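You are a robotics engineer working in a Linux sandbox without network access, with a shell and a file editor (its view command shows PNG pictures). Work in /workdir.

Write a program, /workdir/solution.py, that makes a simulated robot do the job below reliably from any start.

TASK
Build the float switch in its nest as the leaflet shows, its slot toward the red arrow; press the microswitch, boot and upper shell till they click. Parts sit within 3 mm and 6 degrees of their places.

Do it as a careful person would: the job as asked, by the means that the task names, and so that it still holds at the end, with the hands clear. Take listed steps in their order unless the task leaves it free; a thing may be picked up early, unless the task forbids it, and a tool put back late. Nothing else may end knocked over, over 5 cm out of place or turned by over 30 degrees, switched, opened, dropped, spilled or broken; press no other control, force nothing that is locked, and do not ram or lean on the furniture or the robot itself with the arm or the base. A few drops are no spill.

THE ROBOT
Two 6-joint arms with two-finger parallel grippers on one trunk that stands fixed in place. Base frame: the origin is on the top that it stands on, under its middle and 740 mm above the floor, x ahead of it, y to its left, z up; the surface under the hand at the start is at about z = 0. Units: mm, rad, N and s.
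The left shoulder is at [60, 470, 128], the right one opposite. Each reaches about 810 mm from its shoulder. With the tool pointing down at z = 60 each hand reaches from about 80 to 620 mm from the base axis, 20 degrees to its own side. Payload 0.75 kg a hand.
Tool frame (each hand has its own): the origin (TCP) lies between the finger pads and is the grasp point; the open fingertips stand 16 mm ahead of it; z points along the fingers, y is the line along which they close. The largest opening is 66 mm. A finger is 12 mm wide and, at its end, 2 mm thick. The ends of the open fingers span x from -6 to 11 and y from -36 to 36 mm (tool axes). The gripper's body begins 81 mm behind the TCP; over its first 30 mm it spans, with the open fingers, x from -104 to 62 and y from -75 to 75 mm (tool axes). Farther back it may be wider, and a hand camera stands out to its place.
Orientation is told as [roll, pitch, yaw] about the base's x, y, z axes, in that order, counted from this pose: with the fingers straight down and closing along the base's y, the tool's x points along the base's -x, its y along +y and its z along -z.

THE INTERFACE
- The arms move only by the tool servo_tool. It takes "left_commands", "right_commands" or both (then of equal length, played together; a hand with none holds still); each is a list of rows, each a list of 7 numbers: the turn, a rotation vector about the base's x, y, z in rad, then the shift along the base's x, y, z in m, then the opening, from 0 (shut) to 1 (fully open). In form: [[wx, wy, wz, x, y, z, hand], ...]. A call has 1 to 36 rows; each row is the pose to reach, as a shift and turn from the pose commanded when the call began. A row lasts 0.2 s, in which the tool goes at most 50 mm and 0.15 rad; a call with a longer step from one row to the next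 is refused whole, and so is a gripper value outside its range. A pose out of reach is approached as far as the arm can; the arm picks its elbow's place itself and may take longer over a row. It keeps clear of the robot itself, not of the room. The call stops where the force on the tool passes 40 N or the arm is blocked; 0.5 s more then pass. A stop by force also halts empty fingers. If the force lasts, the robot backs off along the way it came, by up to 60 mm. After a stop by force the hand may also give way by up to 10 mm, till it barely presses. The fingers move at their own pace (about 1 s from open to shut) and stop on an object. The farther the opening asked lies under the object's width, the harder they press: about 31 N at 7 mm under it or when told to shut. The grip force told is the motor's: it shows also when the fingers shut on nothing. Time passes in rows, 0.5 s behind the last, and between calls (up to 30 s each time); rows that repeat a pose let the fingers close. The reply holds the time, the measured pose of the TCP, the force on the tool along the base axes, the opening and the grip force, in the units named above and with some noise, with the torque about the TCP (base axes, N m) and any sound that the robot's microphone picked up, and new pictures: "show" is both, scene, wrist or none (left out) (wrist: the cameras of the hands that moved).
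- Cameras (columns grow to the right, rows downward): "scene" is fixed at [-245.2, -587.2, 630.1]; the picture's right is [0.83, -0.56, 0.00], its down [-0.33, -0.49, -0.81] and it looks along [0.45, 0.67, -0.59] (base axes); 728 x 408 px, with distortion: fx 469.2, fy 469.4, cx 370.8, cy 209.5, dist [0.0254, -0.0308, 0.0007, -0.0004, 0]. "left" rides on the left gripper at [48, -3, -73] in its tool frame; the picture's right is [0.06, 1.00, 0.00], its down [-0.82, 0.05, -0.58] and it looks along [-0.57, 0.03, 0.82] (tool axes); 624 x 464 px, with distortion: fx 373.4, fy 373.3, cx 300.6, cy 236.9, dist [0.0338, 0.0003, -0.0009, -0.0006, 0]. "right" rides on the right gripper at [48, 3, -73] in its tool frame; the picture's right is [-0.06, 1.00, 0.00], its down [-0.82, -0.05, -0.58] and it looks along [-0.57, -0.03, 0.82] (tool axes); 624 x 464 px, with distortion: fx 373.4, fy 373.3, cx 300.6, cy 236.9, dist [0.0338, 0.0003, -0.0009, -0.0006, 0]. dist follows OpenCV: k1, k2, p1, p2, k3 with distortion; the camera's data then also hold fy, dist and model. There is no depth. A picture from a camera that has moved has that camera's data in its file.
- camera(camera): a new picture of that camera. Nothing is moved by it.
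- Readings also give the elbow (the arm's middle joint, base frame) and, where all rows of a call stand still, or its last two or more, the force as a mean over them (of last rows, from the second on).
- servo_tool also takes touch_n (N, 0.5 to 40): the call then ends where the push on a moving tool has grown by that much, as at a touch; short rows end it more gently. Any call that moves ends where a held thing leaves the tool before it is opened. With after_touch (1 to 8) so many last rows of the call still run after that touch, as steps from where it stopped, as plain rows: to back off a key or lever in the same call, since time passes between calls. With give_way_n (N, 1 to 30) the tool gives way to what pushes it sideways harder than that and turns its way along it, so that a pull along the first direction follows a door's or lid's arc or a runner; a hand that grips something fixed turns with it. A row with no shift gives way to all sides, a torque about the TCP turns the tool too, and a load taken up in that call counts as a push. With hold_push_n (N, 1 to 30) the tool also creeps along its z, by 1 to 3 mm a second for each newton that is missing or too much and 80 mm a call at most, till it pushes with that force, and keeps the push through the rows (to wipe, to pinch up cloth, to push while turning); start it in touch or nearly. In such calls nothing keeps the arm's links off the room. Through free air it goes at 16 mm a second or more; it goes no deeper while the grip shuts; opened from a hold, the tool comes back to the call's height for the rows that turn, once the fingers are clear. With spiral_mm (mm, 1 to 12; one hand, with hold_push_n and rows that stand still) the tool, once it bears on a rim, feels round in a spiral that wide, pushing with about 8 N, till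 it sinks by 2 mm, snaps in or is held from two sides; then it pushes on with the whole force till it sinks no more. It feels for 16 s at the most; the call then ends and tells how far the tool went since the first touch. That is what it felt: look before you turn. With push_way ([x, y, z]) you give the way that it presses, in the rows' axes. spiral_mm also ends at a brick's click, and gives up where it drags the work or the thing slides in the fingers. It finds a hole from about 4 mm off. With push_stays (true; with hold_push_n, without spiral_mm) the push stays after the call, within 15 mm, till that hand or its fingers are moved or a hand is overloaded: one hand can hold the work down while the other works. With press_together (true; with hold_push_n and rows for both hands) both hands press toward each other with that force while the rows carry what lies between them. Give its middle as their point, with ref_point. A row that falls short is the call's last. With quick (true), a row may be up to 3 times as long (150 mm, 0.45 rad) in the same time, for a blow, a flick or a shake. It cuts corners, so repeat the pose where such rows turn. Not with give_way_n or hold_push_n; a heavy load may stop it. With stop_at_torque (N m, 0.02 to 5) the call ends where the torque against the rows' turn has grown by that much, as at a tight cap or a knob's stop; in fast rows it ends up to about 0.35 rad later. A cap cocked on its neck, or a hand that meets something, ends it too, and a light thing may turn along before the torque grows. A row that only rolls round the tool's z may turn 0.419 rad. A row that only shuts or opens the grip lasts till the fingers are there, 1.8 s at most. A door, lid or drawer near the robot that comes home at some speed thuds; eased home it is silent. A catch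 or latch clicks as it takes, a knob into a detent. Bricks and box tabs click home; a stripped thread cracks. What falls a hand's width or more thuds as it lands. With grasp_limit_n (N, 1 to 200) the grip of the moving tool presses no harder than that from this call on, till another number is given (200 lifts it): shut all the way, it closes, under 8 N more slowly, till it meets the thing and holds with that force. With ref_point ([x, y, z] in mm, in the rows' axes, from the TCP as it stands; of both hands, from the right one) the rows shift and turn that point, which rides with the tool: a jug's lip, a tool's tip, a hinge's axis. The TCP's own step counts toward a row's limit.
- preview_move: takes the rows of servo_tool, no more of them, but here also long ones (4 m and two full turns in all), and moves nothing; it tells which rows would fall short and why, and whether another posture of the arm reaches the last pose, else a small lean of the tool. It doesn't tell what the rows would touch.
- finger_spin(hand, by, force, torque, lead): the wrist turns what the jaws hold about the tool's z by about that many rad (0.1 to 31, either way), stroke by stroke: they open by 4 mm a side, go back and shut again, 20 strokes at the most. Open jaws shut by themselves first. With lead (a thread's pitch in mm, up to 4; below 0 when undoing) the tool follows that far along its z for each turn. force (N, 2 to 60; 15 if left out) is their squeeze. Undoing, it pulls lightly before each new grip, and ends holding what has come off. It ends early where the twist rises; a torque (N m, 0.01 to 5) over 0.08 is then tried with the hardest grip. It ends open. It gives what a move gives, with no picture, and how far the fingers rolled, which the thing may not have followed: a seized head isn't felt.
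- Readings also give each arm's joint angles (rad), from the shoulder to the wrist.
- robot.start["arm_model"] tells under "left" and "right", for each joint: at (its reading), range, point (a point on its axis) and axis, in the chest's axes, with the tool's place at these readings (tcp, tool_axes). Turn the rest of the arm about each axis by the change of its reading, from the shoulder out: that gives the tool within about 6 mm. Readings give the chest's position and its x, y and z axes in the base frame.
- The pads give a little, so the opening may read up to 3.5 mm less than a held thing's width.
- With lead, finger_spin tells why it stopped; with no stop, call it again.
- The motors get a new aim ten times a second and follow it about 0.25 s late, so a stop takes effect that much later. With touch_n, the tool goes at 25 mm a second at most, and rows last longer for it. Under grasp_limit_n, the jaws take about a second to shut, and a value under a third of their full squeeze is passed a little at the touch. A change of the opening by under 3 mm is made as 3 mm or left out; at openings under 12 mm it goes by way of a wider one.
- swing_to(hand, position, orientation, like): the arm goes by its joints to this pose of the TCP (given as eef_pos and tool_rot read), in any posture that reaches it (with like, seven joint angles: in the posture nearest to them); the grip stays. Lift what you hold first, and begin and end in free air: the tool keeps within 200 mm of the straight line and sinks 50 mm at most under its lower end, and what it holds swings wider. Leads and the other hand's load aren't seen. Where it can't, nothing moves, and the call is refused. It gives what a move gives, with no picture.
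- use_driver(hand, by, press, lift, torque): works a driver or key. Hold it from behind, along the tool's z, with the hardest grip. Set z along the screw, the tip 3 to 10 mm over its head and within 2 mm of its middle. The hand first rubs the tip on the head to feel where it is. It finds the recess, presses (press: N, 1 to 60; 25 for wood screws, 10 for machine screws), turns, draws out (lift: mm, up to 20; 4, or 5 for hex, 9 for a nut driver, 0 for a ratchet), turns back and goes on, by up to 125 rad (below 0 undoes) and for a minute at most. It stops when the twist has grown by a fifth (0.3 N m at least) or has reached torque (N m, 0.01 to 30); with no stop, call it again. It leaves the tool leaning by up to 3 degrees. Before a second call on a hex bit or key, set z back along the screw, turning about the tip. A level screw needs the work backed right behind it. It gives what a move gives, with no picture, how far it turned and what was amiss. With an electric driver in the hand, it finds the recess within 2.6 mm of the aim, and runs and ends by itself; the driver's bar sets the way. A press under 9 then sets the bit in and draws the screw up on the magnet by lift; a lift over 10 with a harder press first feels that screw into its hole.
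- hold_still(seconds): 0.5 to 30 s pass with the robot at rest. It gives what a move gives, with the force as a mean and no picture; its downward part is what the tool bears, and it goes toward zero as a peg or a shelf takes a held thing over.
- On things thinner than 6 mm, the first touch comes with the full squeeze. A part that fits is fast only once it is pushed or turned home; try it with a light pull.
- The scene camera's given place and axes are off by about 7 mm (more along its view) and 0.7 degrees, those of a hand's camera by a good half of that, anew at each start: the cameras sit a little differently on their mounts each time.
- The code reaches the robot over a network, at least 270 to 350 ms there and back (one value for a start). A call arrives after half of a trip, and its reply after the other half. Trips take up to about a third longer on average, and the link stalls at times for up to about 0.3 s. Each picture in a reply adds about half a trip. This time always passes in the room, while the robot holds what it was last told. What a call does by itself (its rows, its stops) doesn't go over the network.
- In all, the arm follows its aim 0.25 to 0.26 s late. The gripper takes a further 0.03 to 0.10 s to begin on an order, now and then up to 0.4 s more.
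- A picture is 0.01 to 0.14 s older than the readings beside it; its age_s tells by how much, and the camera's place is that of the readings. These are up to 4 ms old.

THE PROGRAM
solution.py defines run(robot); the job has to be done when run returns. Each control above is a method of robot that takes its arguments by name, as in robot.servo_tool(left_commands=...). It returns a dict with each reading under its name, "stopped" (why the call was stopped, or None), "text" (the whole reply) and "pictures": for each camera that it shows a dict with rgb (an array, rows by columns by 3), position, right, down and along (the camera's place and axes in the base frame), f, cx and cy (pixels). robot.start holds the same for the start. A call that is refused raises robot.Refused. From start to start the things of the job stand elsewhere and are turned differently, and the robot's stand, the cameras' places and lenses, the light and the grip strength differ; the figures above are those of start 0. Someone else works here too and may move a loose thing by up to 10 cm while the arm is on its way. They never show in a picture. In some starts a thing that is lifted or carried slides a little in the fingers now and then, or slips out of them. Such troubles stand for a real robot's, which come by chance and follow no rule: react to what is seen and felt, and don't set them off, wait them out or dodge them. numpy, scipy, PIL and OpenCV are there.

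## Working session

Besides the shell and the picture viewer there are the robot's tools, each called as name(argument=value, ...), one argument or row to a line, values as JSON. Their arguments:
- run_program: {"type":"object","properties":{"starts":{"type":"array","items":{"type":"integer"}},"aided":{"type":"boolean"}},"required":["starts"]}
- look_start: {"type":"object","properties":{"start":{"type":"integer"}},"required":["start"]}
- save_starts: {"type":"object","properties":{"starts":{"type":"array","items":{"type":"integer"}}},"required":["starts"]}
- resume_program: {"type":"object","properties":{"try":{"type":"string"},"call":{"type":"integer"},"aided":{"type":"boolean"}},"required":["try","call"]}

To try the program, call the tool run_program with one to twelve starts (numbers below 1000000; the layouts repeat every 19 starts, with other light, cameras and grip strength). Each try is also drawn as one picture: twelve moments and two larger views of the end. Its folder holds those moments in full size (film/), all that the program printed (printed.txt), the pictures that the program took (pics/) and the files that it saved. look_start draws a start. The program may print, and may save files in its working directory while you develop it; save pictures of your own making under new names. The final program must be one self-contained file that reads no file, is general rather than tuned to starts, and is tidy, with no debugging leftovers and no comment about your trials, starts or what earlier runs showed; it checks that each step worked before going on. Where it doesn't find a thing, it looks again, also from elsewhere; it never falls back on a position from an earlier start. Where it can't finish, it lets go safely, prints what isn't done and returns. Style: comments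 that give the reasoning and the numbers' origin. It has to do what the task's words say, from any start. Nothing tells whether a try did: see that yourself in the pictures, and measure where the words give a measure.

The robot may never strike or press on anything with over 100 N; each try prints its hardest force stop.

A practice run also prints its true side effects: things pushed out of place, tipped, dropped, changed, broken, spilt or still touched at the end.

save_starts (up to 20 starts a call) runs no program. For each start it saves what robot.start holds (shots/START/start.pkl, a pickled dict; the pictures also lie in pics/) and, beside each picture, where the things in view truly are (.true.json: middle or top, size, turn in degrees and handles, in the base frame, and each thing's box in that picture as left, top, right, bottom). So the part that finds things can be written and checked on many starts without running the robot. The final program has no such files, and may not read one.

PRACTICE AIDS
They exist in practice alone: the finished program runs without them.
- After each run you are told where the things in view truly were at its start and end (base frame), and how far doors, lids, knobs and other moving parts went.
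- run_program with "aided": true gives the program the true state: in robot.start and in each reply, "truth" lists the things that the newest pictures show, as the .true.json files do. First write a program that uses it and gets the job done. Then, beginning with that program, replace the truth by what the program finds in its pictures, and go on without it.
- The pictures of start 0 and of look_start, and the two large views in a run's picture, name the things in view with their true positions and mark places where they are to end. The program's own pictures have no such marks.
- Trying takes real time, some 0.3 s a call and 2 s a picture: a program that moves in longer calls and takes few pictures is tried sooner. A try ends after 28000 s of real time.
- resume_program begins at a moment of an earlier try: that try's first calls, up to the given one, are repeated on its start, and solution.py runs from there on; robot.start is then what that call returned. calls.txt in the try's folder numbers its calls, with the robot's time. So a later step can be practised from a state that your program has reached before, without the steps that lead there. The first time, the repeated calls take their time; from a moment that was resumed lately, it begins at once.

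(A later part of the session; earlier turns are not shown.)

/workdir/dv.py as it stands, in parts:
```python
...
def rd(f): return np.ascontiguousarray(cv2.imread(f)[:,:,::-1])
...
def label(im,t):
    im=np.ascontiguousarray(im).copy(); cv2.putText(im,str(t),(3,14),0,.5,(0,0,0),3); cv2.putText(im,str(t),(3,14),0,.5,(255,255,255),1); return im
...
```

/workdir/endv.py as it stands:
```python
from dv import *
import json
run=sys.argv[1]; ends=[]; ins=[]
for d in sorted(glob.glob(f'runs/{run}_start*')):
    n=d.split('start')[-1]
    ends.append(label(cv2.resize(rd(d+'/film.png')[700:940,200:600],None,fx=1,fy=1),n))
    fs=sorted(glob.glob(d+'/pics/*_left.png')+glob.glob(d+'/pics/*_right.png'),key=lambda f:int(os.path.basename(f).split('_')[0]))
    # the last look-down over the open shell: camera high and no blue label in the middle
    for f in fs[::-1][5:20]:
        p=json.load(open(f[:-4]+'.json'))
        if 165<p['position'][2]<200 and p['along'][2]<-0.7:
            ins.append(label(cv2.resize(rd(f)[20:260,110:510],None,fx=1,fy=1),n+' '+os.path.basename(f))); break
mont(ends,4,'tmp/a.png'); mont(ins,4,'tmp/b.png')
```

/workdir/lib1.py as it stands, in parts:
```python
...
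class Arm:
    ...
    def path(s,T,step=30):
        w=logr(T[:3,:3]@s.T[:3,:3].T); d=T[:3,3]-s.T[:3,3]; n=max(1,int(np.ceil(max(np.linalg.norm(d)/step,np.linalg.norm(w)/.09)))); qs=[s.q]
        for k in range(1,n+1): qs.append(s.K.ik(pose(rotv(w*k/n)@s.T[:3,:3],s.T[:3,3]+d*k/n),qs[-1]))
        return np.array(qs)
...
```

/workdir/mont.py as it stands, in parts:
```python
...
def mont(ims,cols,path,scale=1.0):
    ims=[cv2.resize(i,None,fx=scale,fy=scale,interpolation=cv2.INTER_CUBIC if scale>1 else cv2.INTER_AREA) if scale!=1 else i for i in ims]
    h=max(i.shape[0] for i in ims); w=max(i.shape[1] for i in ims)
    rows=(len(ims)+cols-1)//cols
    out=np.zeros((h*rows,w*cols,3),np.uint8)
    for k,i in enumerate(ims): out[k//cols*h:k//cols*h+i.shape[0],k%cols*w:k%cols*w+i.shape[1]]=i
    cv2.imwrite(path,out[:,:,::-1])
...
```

View /workdir/tmp/b.png

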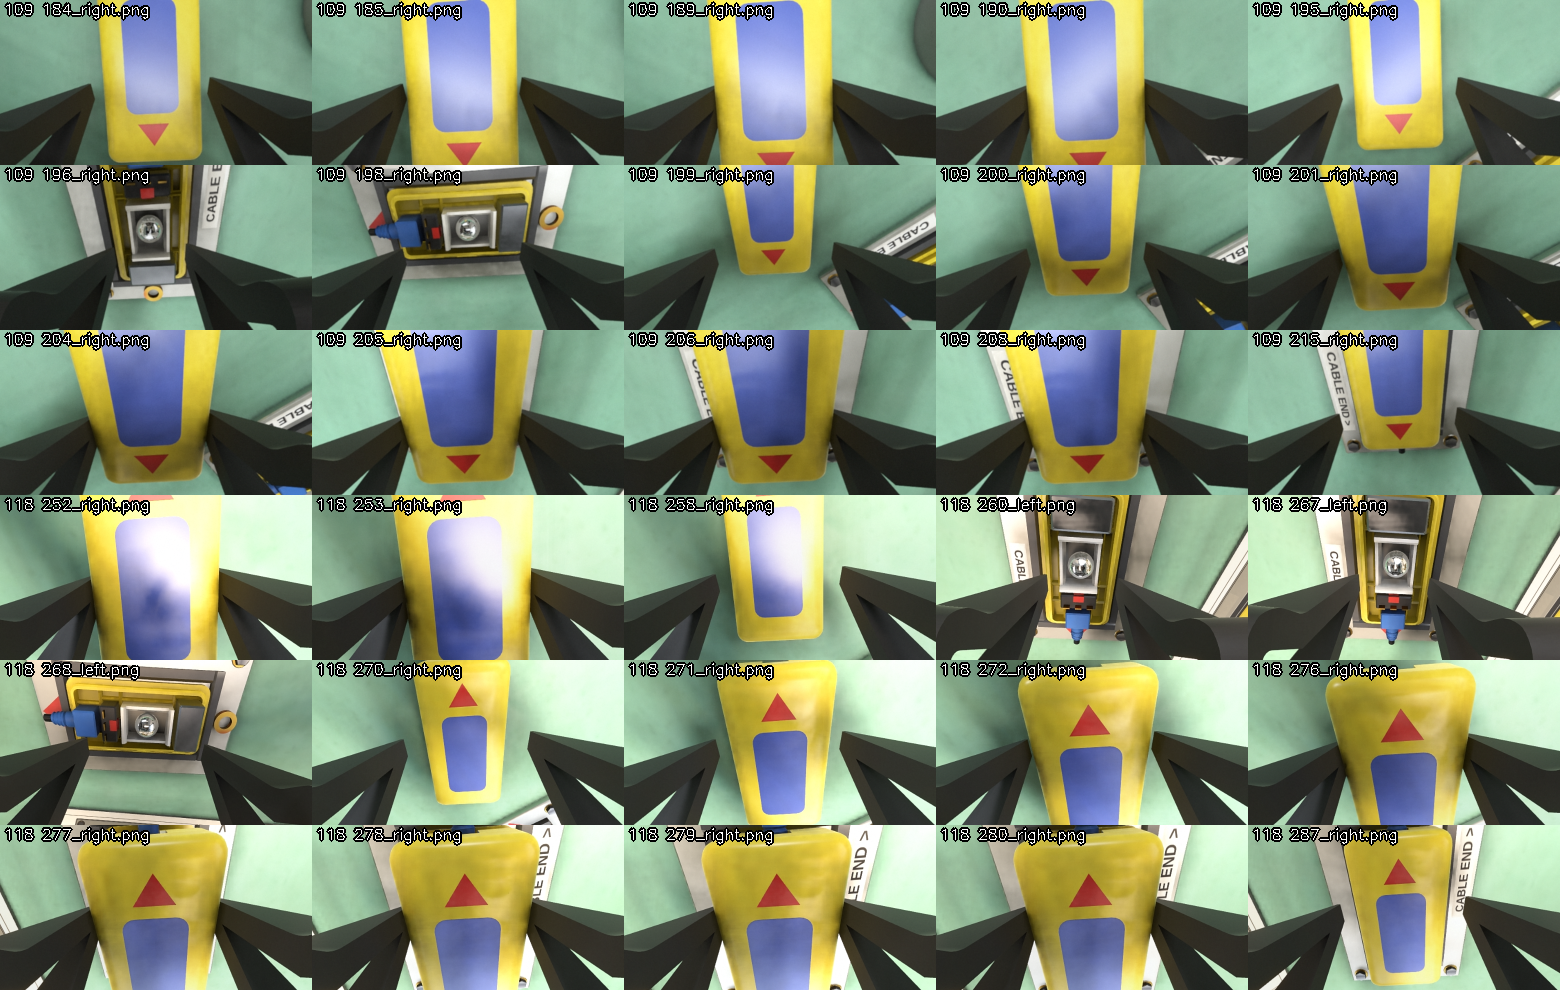

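run_program(
  starts=[119,120,121,122,123,124,125,126,127,128,129,130],
)

```text
start 119: the program ran to its end; ended at 582 s after 184 calls; force stops 0; side effects: none; picture: runs/053_start119/film.png
truly, at the start (base frame, mm): lower float shell middle [295.0, 279.0, 8.0], turned -170.0 degrees; ballast weight middle [374.0, 136.0, 12.0], turned -28.0 degrees; ball cage middle [214.0, 91.0, 11.0], turned -31.0 degrees; steel ball middle [386.0, 7.0, 10.0], turned -131.0 degrees; microswitch middle [338.0, -135.0, 6.0], turned 36.0 degrees; cable boot middle [159.0, -56.0, 11.0], turned -161.0 degrees; upper float shell middle [310.0, -263.0, 16.0], turned -174.0 degrees; float switch leaflet middle [588.0, -107.0, 133.0], turned -78.0 degrees
truly, at the end (base frame, mm): lower float shell middle [291.0, -30.0, 16.0], turned -90.0 degrees; ballast weight middle [290.0, 8.0, 24.0], turned -90.0 degrees; ball cage middle [291.0, -23.0, 23.0], turned -90.0 degrees; steel ball middle [291.0, -24.0, 25.0], turned -40.0 degrees; microswitch middle [291.0, -53.0, 22.0], turned -90.0 degrees; cable boot middle [291.0, -80.0, 23.0], turned -90.0 degrees; upper float shell middle [291.0, -30.0, 33.0], turned -90.0 degrees
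The float switch is built.

start 120: the program ran to its end; ended at 655 s after 202 calls; force stops 0; side effects: none; picture: runs/053_start120/film.png
truly, at the start (base frame, mm): lower float shell middle [348.0, 206.0, 8.0], turned -123.0 degrees; ballast weight middle [305.0, 331.0, 12.0], turned -49.0 degrees; ball cage middle [363.0, 34.0, 11.0], turned -113.0 degrees; steel ball middle [64.0, 123.0, 10.0], turned 35.0 degrees; microswitch middle [101.0, -39.0, 6.0], turned -109.0 degrees; cable boot middle [384.0, -25.0, 11.0], turned -14.0 degrees; upper float shell middle [265.0, -179.0, 16.0], turned -170.0 degrees; float switch leaflet middle [535.0, 4.0, 133.0], turned -87.0 degrees
truly, at the end (base frame, mm): lower float shell middle [239.0, 71.0, 16.0], turned -90.0 degrees; ballast weight middle [239.0, 110.0, 24.0], turned -90.0 degrees; ball cage middle [239.0, 77.0, 23.0], turned -89.0 degrees; steel ball middle [240.0, 77.0, 25.0], turned -52.0 degrees; microswitch middle [239.0, 48.0, 22.0], turned -90.0 degrees; cable boot middle [239.0, 21.0, 23.0], turned -90.0 degrees; upper float shell middle [239.0, 71.0, 33.0], turned -90.0 degrees
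The float switch is built.

start 121: the program ran to its end; ended at 603 s after 194 calls; force stops 0; side effects: none; picture: runs/053_start121/film.png
truly, at the start (base frame, mm): lower float shell middle [290.0, 196.0, 8.0], turned -32.0 degrees; ballast weight middle [133.0, 75.0, 12.0], turned 165.0 degrees; ball cage middle [398.0, -122.0, 11.0], turned 40.0 degrees; steel ball middle [172.0, 18.0, 10.0], turned 2.0 degrees; microswitch middle [309.0, -178.0, 6.0], turned 96.0 degrees; upper float shell middle [120.0, -162.0, 16.0], turned 43.0 degrees; float switch leaflet middle [572.0, -145.0, 133.0], turned -85.0 degrees
truly, at the end (base frame, mm): lower float shell middle [291.0, -79.0, 16.0], turned -90.0 degrees; ballast weight middle [291.0, -40.0, 24.0], turned -90.0 degrees; microswitch middle [291.0, -102.0, 22.0], turned -90.0 degrees; cable boot middle [291.0, -129.0, 23.0], turned -90.0 degrees; upper float shell middle [291.0, -79.0, 33.0], turned -90.0 degrees; float switch leaflet middle [572.0, -145.0, 133.0], turned -85.0 degrees
Trying again: the lower shell lies elsewhere than was thought.
The float switch is built.

start 122: the program ran to its end; ended at 776 s after 242 calls; force stops 0; side effects: none; picture: runs/053_start122/film.png
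truly, at the start (base frame, mm): lower float shell middle [42.0, 141.0, 8.0], turned 5.0 degrees; ballast weight middle [294.0, 206.0, 12.0], turned -115.0 degrees; ball cage middle [186.0, 86.0, 11.0], turned 4.0 degrees; steel ball middle [84.0, 14.0, 10.0], turned 72.0 degrees; microswitch middle [310.0, 66.0, 6.0], turned -160.0 degrees; cable boot middle [270.0, -236.0, 11.0], turned -159.0 degrees; upper float shell middle [120.0, -204.0, 16.0], turned 109.0 degrees; float switch leaflet middle [486.0, 42.0, 133.0], turned -78.0 degrees
truly, at the end (base frame, mm): lower float shell middle [190.0, -30.0, 16.0], turned -90.0 degrees; microswitch middle [190.0, -52.0, 22.0], turned -90.0 degrees; upper float shell middle [190.0, -30.0, 33.0], turned -90.0 degrees; float switch leaflet middle [486.0, 42.0, 133.0], turned -78.0 degrees
The float switch is built.

start 123: the program ran to its end; ended at 628 s after 198 calls; force stops 0; side effects: none; picture: runs/053_start123/film.png
truly, at the start (base frame, mm): lower float shell middle [145.0, 45.0, 8.0], turned -118.0 degrees; ballast weight middle [376.0, 31.0, 12.0], turned -86.0 degrees; ball cage middle [214.0, 262.0, 11.0], turned 88.0 degrees; steel ball middle [300.0, 192.0, 10.0], turned -111.0 degrees; microswitch middle [346.0, 191.0, 6.0], turned 77.0 degrees; cable boot middle [99.0, -68.0, 11.0], turned 42.0 degrees; upper float shell middle [184.0, -235.0, 16.0], turned 151.0 degrees; float switch leaflet middle [587.0, -62.0, 133.0], turned -96.0 degrees
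truly, at the end (base frame, mm): lower float shell middle [290.0, 20.0, 16.0], turned -90.0 degrees; ballast weight middle [290.0, 59.0, 24.0], turned -90.0 degrees; ball cage middle [290.0, 27.0, 23.0], turned -90.0 degrees; steel ball middle [291.0, 27.0, 25.0], turned 159.0 degrees; microswitch middle [290.0, -2.0, 22.0], turned -90.0 degrees; cable boot middle [290.0, -30.0, 23.0], turned -90.0 degrees; upper float shell middle [290.0, 20.0, 33.0], turned -90.0 degrees
The float switch is built.

start 124: the program ran to its end; ended at 605 s after 187 calls; force stops 0; side effects: none; picture: runs/053_start124/film.png
truly, at the start (base frame, mm): lower float shell middle [207.0, 284.0, 8.0], turned -179.0 degrees; ballast weight middle [267.0, 185.0, 12.0], turned -66.0 degrees; ball cage middle [346.0, 153.0, 11.0], turned 79.0 degrees; steel ball middle [388.0, 37.0, 10.0], turned 15.0 degrees; microswitch middle [287.0, -148.0, 6.0], turned 18.0 degrees; cable boot middle [250.0, -235.0, 11.0], turned 112.0 degrees; upper float shell middle [360.0, -155.0, 16.0], turned -84.0 degrees; float switch leaflet middle [532.0, -81.0, 133.0], turned -93.0 degrees
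truly, at the end (base frame, mm): lower float shell middle [290.0, 20.0, 16.0], turned -90.0 degrees; ballast weight middle [290.0, 59.0, 24.0], turned -90.0 degrees; ball cage middle [289.0, 27.0, 23.0], turned -90.0 degrees; steel ball middle [290.0, 27.0, 25.0], turned 105.0 degrees; microswitch middle [290.0, -2.0, 22.0], turned -90.0 degrees; cable boot middle [290.0, -30.0, 23.0], turned -90.0 degrees; upper float shell middle [290.0, 20.0, 33.0], turned -90.0 degrees; float switch leaflet middle [532.0, -81.0, 133.0], turned -93.0 degrees
The float switch is built.

start 125: the program ran to its end; ended at 760 s after 229 calls; force stops 0; side effects: none; picture: runs/053_start125/film.png
truly, at the start (base frame, mm): lower float shell middle [340.0, -69.0, 8.0], turned 88.0 degrees; ballast weight middle [198.0, 7.0, 12.0], turned 65.0 degrees; ball cage middle [271.0, 161.0, 11.0], turned -5.0 degrees; steel ball middle [255.0, -90.0, 18.0], turned -41.0 degrees; microswitch middle [145.0, -157.0, 6.0], turned 176.0 degrees; cable boot middle [230.0, -302.0, 11.0], turned -107.0 degrees; upper float shell middle [10.0, -135.0, 16.0], turned -96.0 degrees; float switch leaflet middle [534.0, -91.0, 133.0], turned -100.0 degrees
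truly, at the end (base frame, mm): lower float shell middle [240.0, -130.0, 16.0], turned -90.0 degrees; ballast weight middle [240.0, -91.0, 24.0], turned 90.0 degrees; ball cage middle [240.0, -123.0, 23.0], turned -90.0 degrees; microswitch middle [240.0, -152.0, 22.0], turned -90.0 degrees; cable boot middle [240.0, -180.0, 23.0], turned -90.0 degrees; upper float shell middle [240.0, -130.0, 33.0], turned -90.0 degrees; float switch leaflet middle [534.0, -91.0, 133.0], turned -100.0 degrees
Trying again: the right arm stopped short: stopped in row 5 (right hand): the held thing left the tool; the commanded pose is now the measured one.
Trying again: the microswitch is not to be seen where it was.
The float switch is built.

start 126: the program ran to its end; ended at 648 s after 197 calls; force stops 0; side effects: none; picture: runs/053_start126/film.png
truly, at the start (base frame, mm): lower float shell middle [282.0, 369.0, 8.0], turned -102.0 degrees; ballast weight middle [367.0, 237.0, 12.0], turned 157.0 degrees; ball cage middle [384.0, -17.0, 11.0], turned -72.0 degrees; steel ball middle [400.0, 305.0, 10.0], turned 92.0 degrees; microswitch middle [214.0, 31.0, 6.0], turned -135.0 degrees; cable boot middle [189.0, -27.0, 11.0], turned -143.0 degrees; upper float shell middle [195.0, -125.0, 16.0], turned -69.0 degrees; float switch leaflet middle [585.0, 138.0, 133.0], turned -96.0 degrees
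truly, at the end (base frame, mm): lower float shell middle [290.0, 70.0, 16.0], turned -90.0 degrees; ballast weight middle [290.0, 109.0, 24.0], turned 90.0 degrees; ball cage middle [290.0, 77.0, 23.0], turned 90.0 degrees; steel ball middle [290.0, 78.0, 25.0], turned 2.0 degrees; microswitch middle [290.0, 48.0, 22.0], turned -90.0 degrees; cable boot middle [290.0, 20.0, 23.0], turned -90.0 degrees; upper float shell middle [290.0, 70.0, 33.0], turned -90.0 degrees; float switch leaflet middle [585.0, 138.0, 133.0], turned -96.0 degrees
Trying again: the boot lies elsewhere than was thought.
The float switch is built.

start 127: the program ran to its end; ended at 706 s after 224 calls; force stops 0; side effects: none; picture: runs/053_start127/film.png
truly, at the start (base frame, mm): lower float shell middle [248.0, 84.0, 8.0], turned -90.0 degrees; ballast weight middle [314.0, 61.0, 12.0], turned 101.0 degrees; ball cage middle [87.0, 54.0, 11.0], turned 55.0 degrees; steel ball middle [253.0, 102.0, 14.0], turned 179.0 degrees; microswitch middle [211.0, -194.0, 6.0], turned -108.0 degrees; cable boot middle [266.0, -245.0, 11.0], turned 17.0 degrees; upper float shell middle [115.0, -125.0, 16.0], turned 31.0 degrees; float switch leaflet middle [509.0, -82.0, 133.0], turned -72.0 degrees
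truly, at the end (base frame, mm): lower float shell middle [290.0, -79.0, 16.0], turned -90.0 degrees; ball cage middle [291.0, -73.0, 23.0], turned 90.0 degrees; cable boot middle [290.0, -129.0, 23.0], turned -90.0 degrees; upper float shell middle [290.0, -79.0, 33.0], turned -90.0 degrees; float switch leaflet middle [509.0, -82.0, 133.0], turned -72.0 degrees
The float switch is built.

start 128: the program ran to its end; ended at 563 s after 173 calls; force stops 0; side effects: none; picture: runs/053_start128/film.png
truly, at the start (base frame, mm): lower float shell middle [264.0, 173.0, 8.0], turned 109.0 degrees; ballast weight middle [388.0, 3.0, 12.0], turned -12.0 degrees; ball cage middle [400.0, -200.0, 11.0], turned 49.0 degrees; steel ball middle [310.0, -255.0, 10.0], turned 37.0 degrees; microswitch middle [227.0, -383.0, 6.0], turned 54.0 degrees; cable boot middle [385.0, -369.0, 11.0], turned -137.0 degrees; upper float shell middle [96.0, -124.0, 16.0], turned 23.0 degrees; float switch leaflet middle [574.0, -166.0, 133.0], turned -95.0 degrees
truly, at the end (base frame, mm): lower float shell middle [290.0, -80.0, 16.0], turned -90.0 degrees; ballast weight middle [290.0, -41.0, 24.0], turned 90.0 degrees; ball cage middle [290.0, -73.0, 23.0], turned 90.0 degrees; steel ball middle [291.0, -74.0, 25.0], turned 127.0 degrees; cable boot middle [290.0, -130.0, 23.0], turned -90.0 degrees; upper float shell middle [290.0, -80.0, 33.0], turned -90.0 degrees; float switch leaflet middle [574.0, -166.0, 133.0], turned -95.0 degrees
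The float switch is built.

start 129: the program ran to its end; ended at 665 s after 209 calls; force stops 0; side effects: none; picture: runs/053_start129/film.png
truly, at the start (base frame, mm): lower float shell middle [182.0, 200.0, 8.0], turned 89.0 degrees; ballast weight middle [324.0, 132.0, 12.0], turned -50.0 degrees; ball cage middle [169.0, 82.0, 11.0], turned -36.0 degrees; steel ball middle [291.0, 56.0, 18.0], turned 118.0 degrees; microswitch middle [408.0, 92.0, 6.0], turned 127.0 degrees; cable boot middle [212.0, -176.0, 11.0], turned -89.0 degrees; upper float shell middle [323.0, -158.0, 16.0], turned -114.0 degrees; float switch leaflet middle [572.0, 74.0, 133.0], turned -89.0 degrees
truly, at the end (base frame, mm): lower float shell middle [290.0, 21.0, 16.0], turned -90.0 degrees; ballast weight middle [289.0, 59.0, 24.0], turned -90.0 degrees; ball cage middle [290.0, 27.0, 23.0], turned -90.0 degrees; steel ball middle [290.0, 28.0, 25.0], turned -153.0 degrees; microswitch middle [290.0, -2.0, 22.0], turned -90.0 degrees; cable boot middle [290.0, -29.0, 23.0], turned -90.0 degrees; upper float shell middle [290.0, 21.0, 33.0], turned -90.0 degrees
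The float switch is built.

start 130: the program ran to its end; ended at 605 s after 191 calls; force stops 0; side effects: none; picture: runs/053_start130/film.png
truly, at the start (base frame, mm): lower float shell middle [250.0, 221.0, 8.0], turned -29.0 degrees; ballast weight middle [276.0, 306.0, 12.0], turned -81.0 degrees; ball cage middle [197.0, 18.0, 11.0], turned 86.0 degrees; steel ball middle [292.0, 197.0, 22.0], turned 171.0 degrees; microswitch middle [311.0, -116.0, 6.0], turned -88.0 degrees; cable boot middle [297.0, -308.0, 11.0], turned -102.0 degrees; upper float shell middle [202.0, -93.0, 16.0], turned 150.0 degrees; float switch leaflet middle [453.0, 147.0, 133.0], turned -91.0 degrees
truly, at the end (base frame, mm): lower float shell middle [290.0, 20.0, 16.0], turned -90.0 degrees; ballast weight middle [291.0, 58.0, 24.0], turned 90.0 degrees; ball cage middle [290.0, 26.0, 23.0], turned 90.0 degrees; steel ball middle [290.0, 26.0, 25.0], turned 81.0 degrees; microswitch middle [290.0, -3.0, 22.0], turned -90.0 degrees; cable boot middle [290.0, -30.0, 23.0], turned -90.0 degrees; upper float shell middle [290.0, 20.0, 33.0], turned -90.0 degrees; float switch leaflet middle [453.0, 147.0, 133.0], turned -91.0 degrees
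The float switch is built.
```

```bash
cd /workdir && sed -i 's/165<p/155<p/; s/\[700:940,200:600\]/[660:960,140:600]/' endv.py && python endv.py 053; grep -c "held thing left" runs/05[23]_start*/printed.txt | grep -v ':0'
```

```text
runs/052_start108/printed.txt:1
runs/052_start112/printed.txt:1
runs/053_start125/printed.txt:1
```

View /workdir/tmp/a.png

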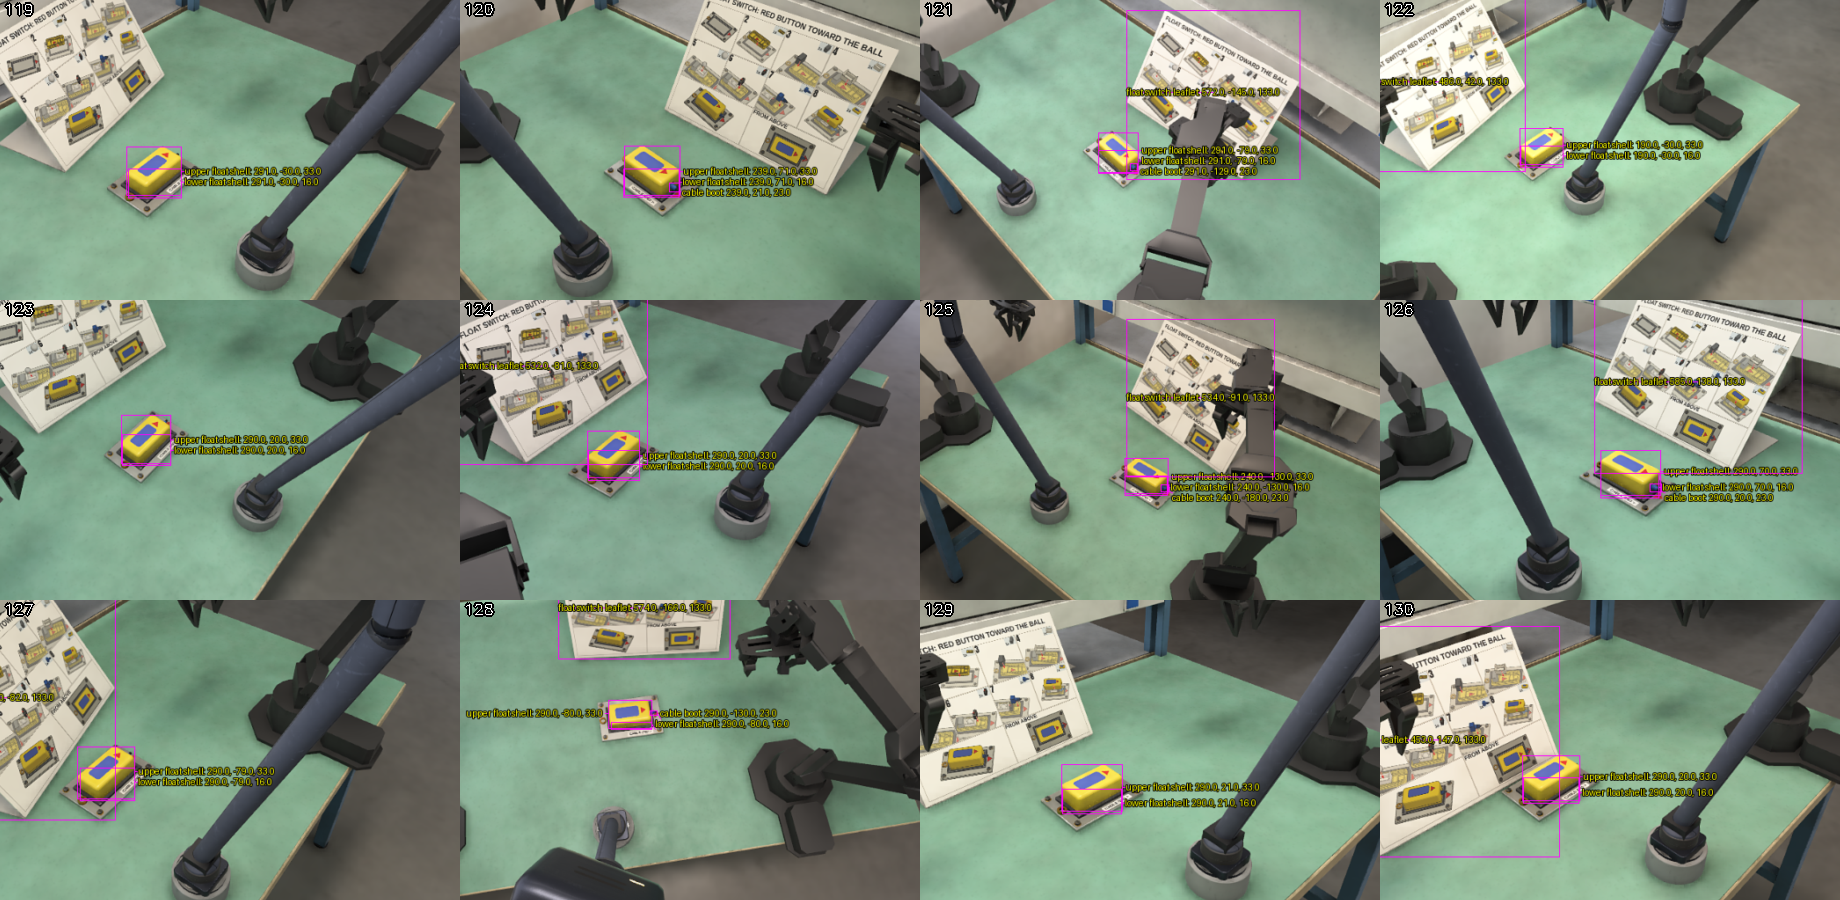

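View /workdir/tmp/b.png

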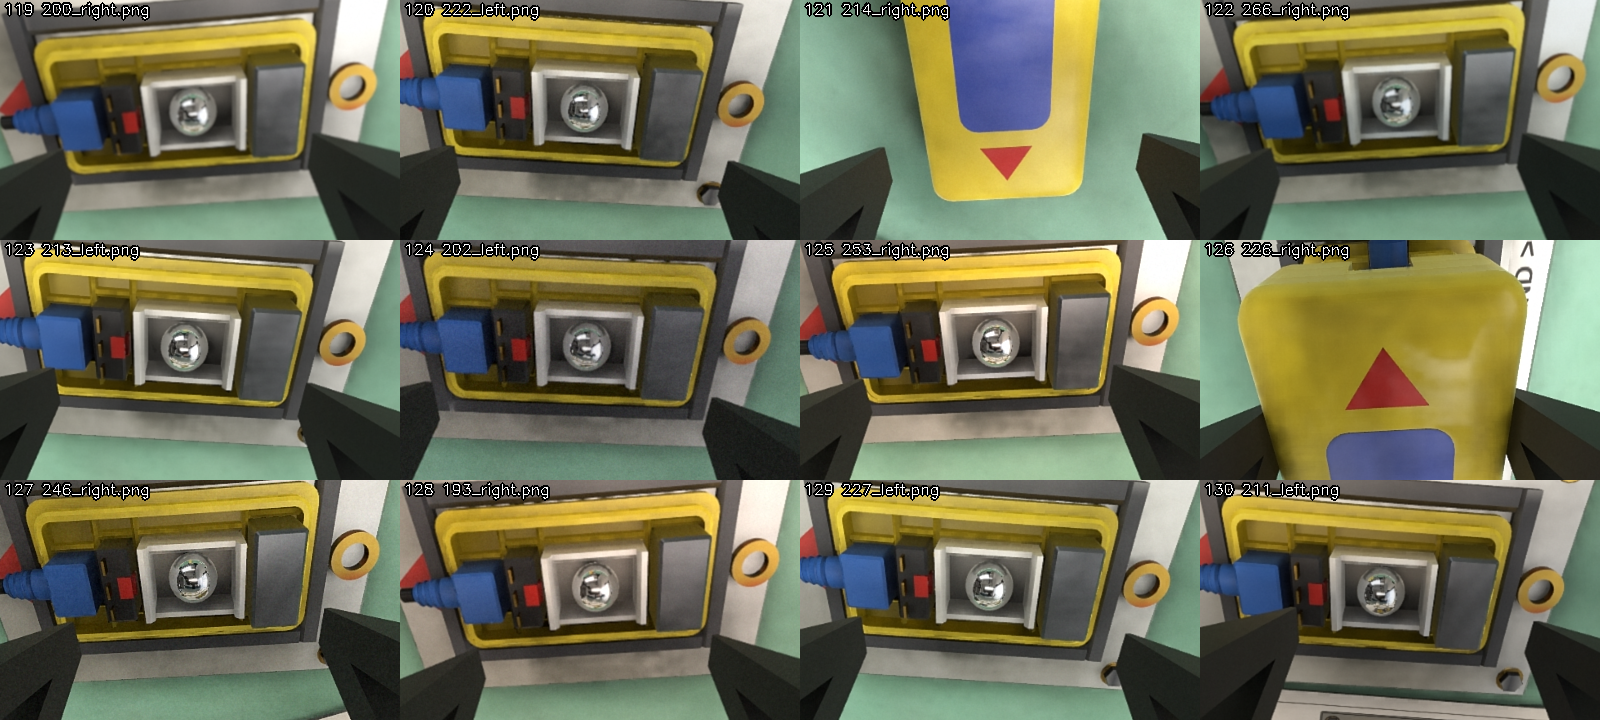

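```bash
cd /workdir && python - <<'EOF'
from dv import *
fs=sorted(glob.glob('runs/053_start121/pics/*_left.png')+glob.glob('runs/053_start121/pics/*_right.png'),key=lambda f:int(os.path.basename(f).split('_')[0]))
fs=[f for f in fs if 205<=int(os.path.basename(f).split('_')[0])<=213]
mont([label(rd(f)[:330],os.path.basename(f)) for f in fs],3,'tmp/b.png')
EOF
md5sum solution.py runs/052_start107/solution.py runs/053_start130/solution.py; wc -l solution.py; grep -n -i -E "open\(|pickle|truth|trace|mark\(|start [0-9]|layout|trial |earlier run|debug|TODO" solution.py; grep -n -E "^(import|from) " solution.py; python -m pyflakes solution.py 2>&1 | head; cat src/b_pic.py | grep -n '#' | head -40; cat runs/05[23]_start*/printed.txt | sort | uniq -c; grep -l -E "elsewhere|not to be seen where" runs/05[23]_start*/printed.txt | wc -l
```

```text
6de8f9b0b960d80a92b6d053d8ae711c  solution.py
6de8f9b0b960d80a92b6d053d8ae711c  runs/052_start107/solution.py
6de8f9b0b960d80a92b6d053d8ae711c  runs/053_start130/solution.py
2051 solution.py
17:from functools import lru_cache
18:from itertools import cycle, product
20:import cv2
21:import numpy as np
22:from numpy.linalg import inv, norm
23:from scipy.linalg import cho_factor, cho_solve
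24:from scipy.spatial import ConvexHull, cKDTree
python3.13: No module named pyflakes
3:# ---------------------------------------------------------------- pictures
64:        # The ball mirrors the room: it has contrast in all directions, where an edge has it in one.
109:        # The root counts a faint edge nearly as much as a glaring one.
124:            # Grain makes contrasts of about 1; from 5 on it is surely an edge. A parabola gives the peak's exact place.
135:                # Points on one edge err together, so each counts as if it were 1.5 pixels unsure.
141:        # A crease between two faces of one colour shows only in some light.
148:        # Blur and bevels make a thing look some 0.3 mm too large or small, which reads as distance.
195:            # Upright steel faces mirror the table, so only the top tells anything.
211:    # Cells are about a pixel wide, but larger for large parts, to save time.
220:    x, y = np.mgrid[-60:520:3.0, -460:460:3.0]  # the table between the arms' feet, up to the leaflet
     24 The float switch is built.
      1 Trying again: the boot lies elsewhere than was thought.
      1 Trying again: the cage lies elsewhere than was thought.
      1 Trying again: the left arm stopped short: stopped in row 11 (left hand): the held thing left the tool; the commanded pose is now the measured one.
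      1 Trying again: the left arm stopped short: stopped in row 7 (left hand): the held thing left the tool; the commanded pose is now the measured one.
      1 Trying again: the lower shell is not to be seen where it was.
      4 Trying again: the lower shell lies elsewhere than was thought.
      1 Trying again: the microswitch is not to be seen where it was.
      1 Trying again: the right arm stopped short: stopped in row 5 (right hand): the held thing left the tool; the commanded pose is now the measured one.
      1 Trying again: the weight lies elsewhere than was thought.
9
```

View /workdir/tmp/b.png

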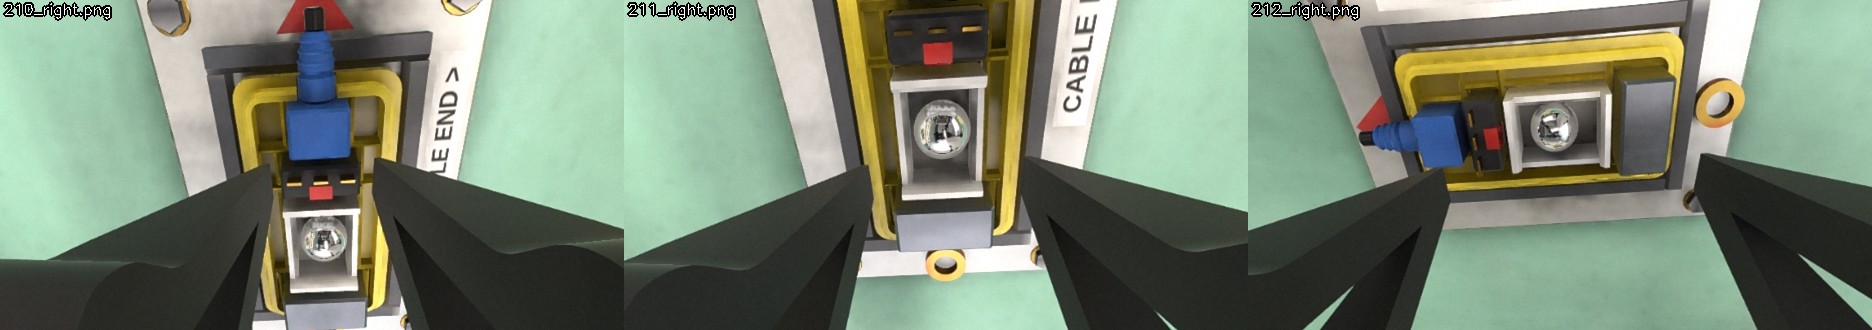

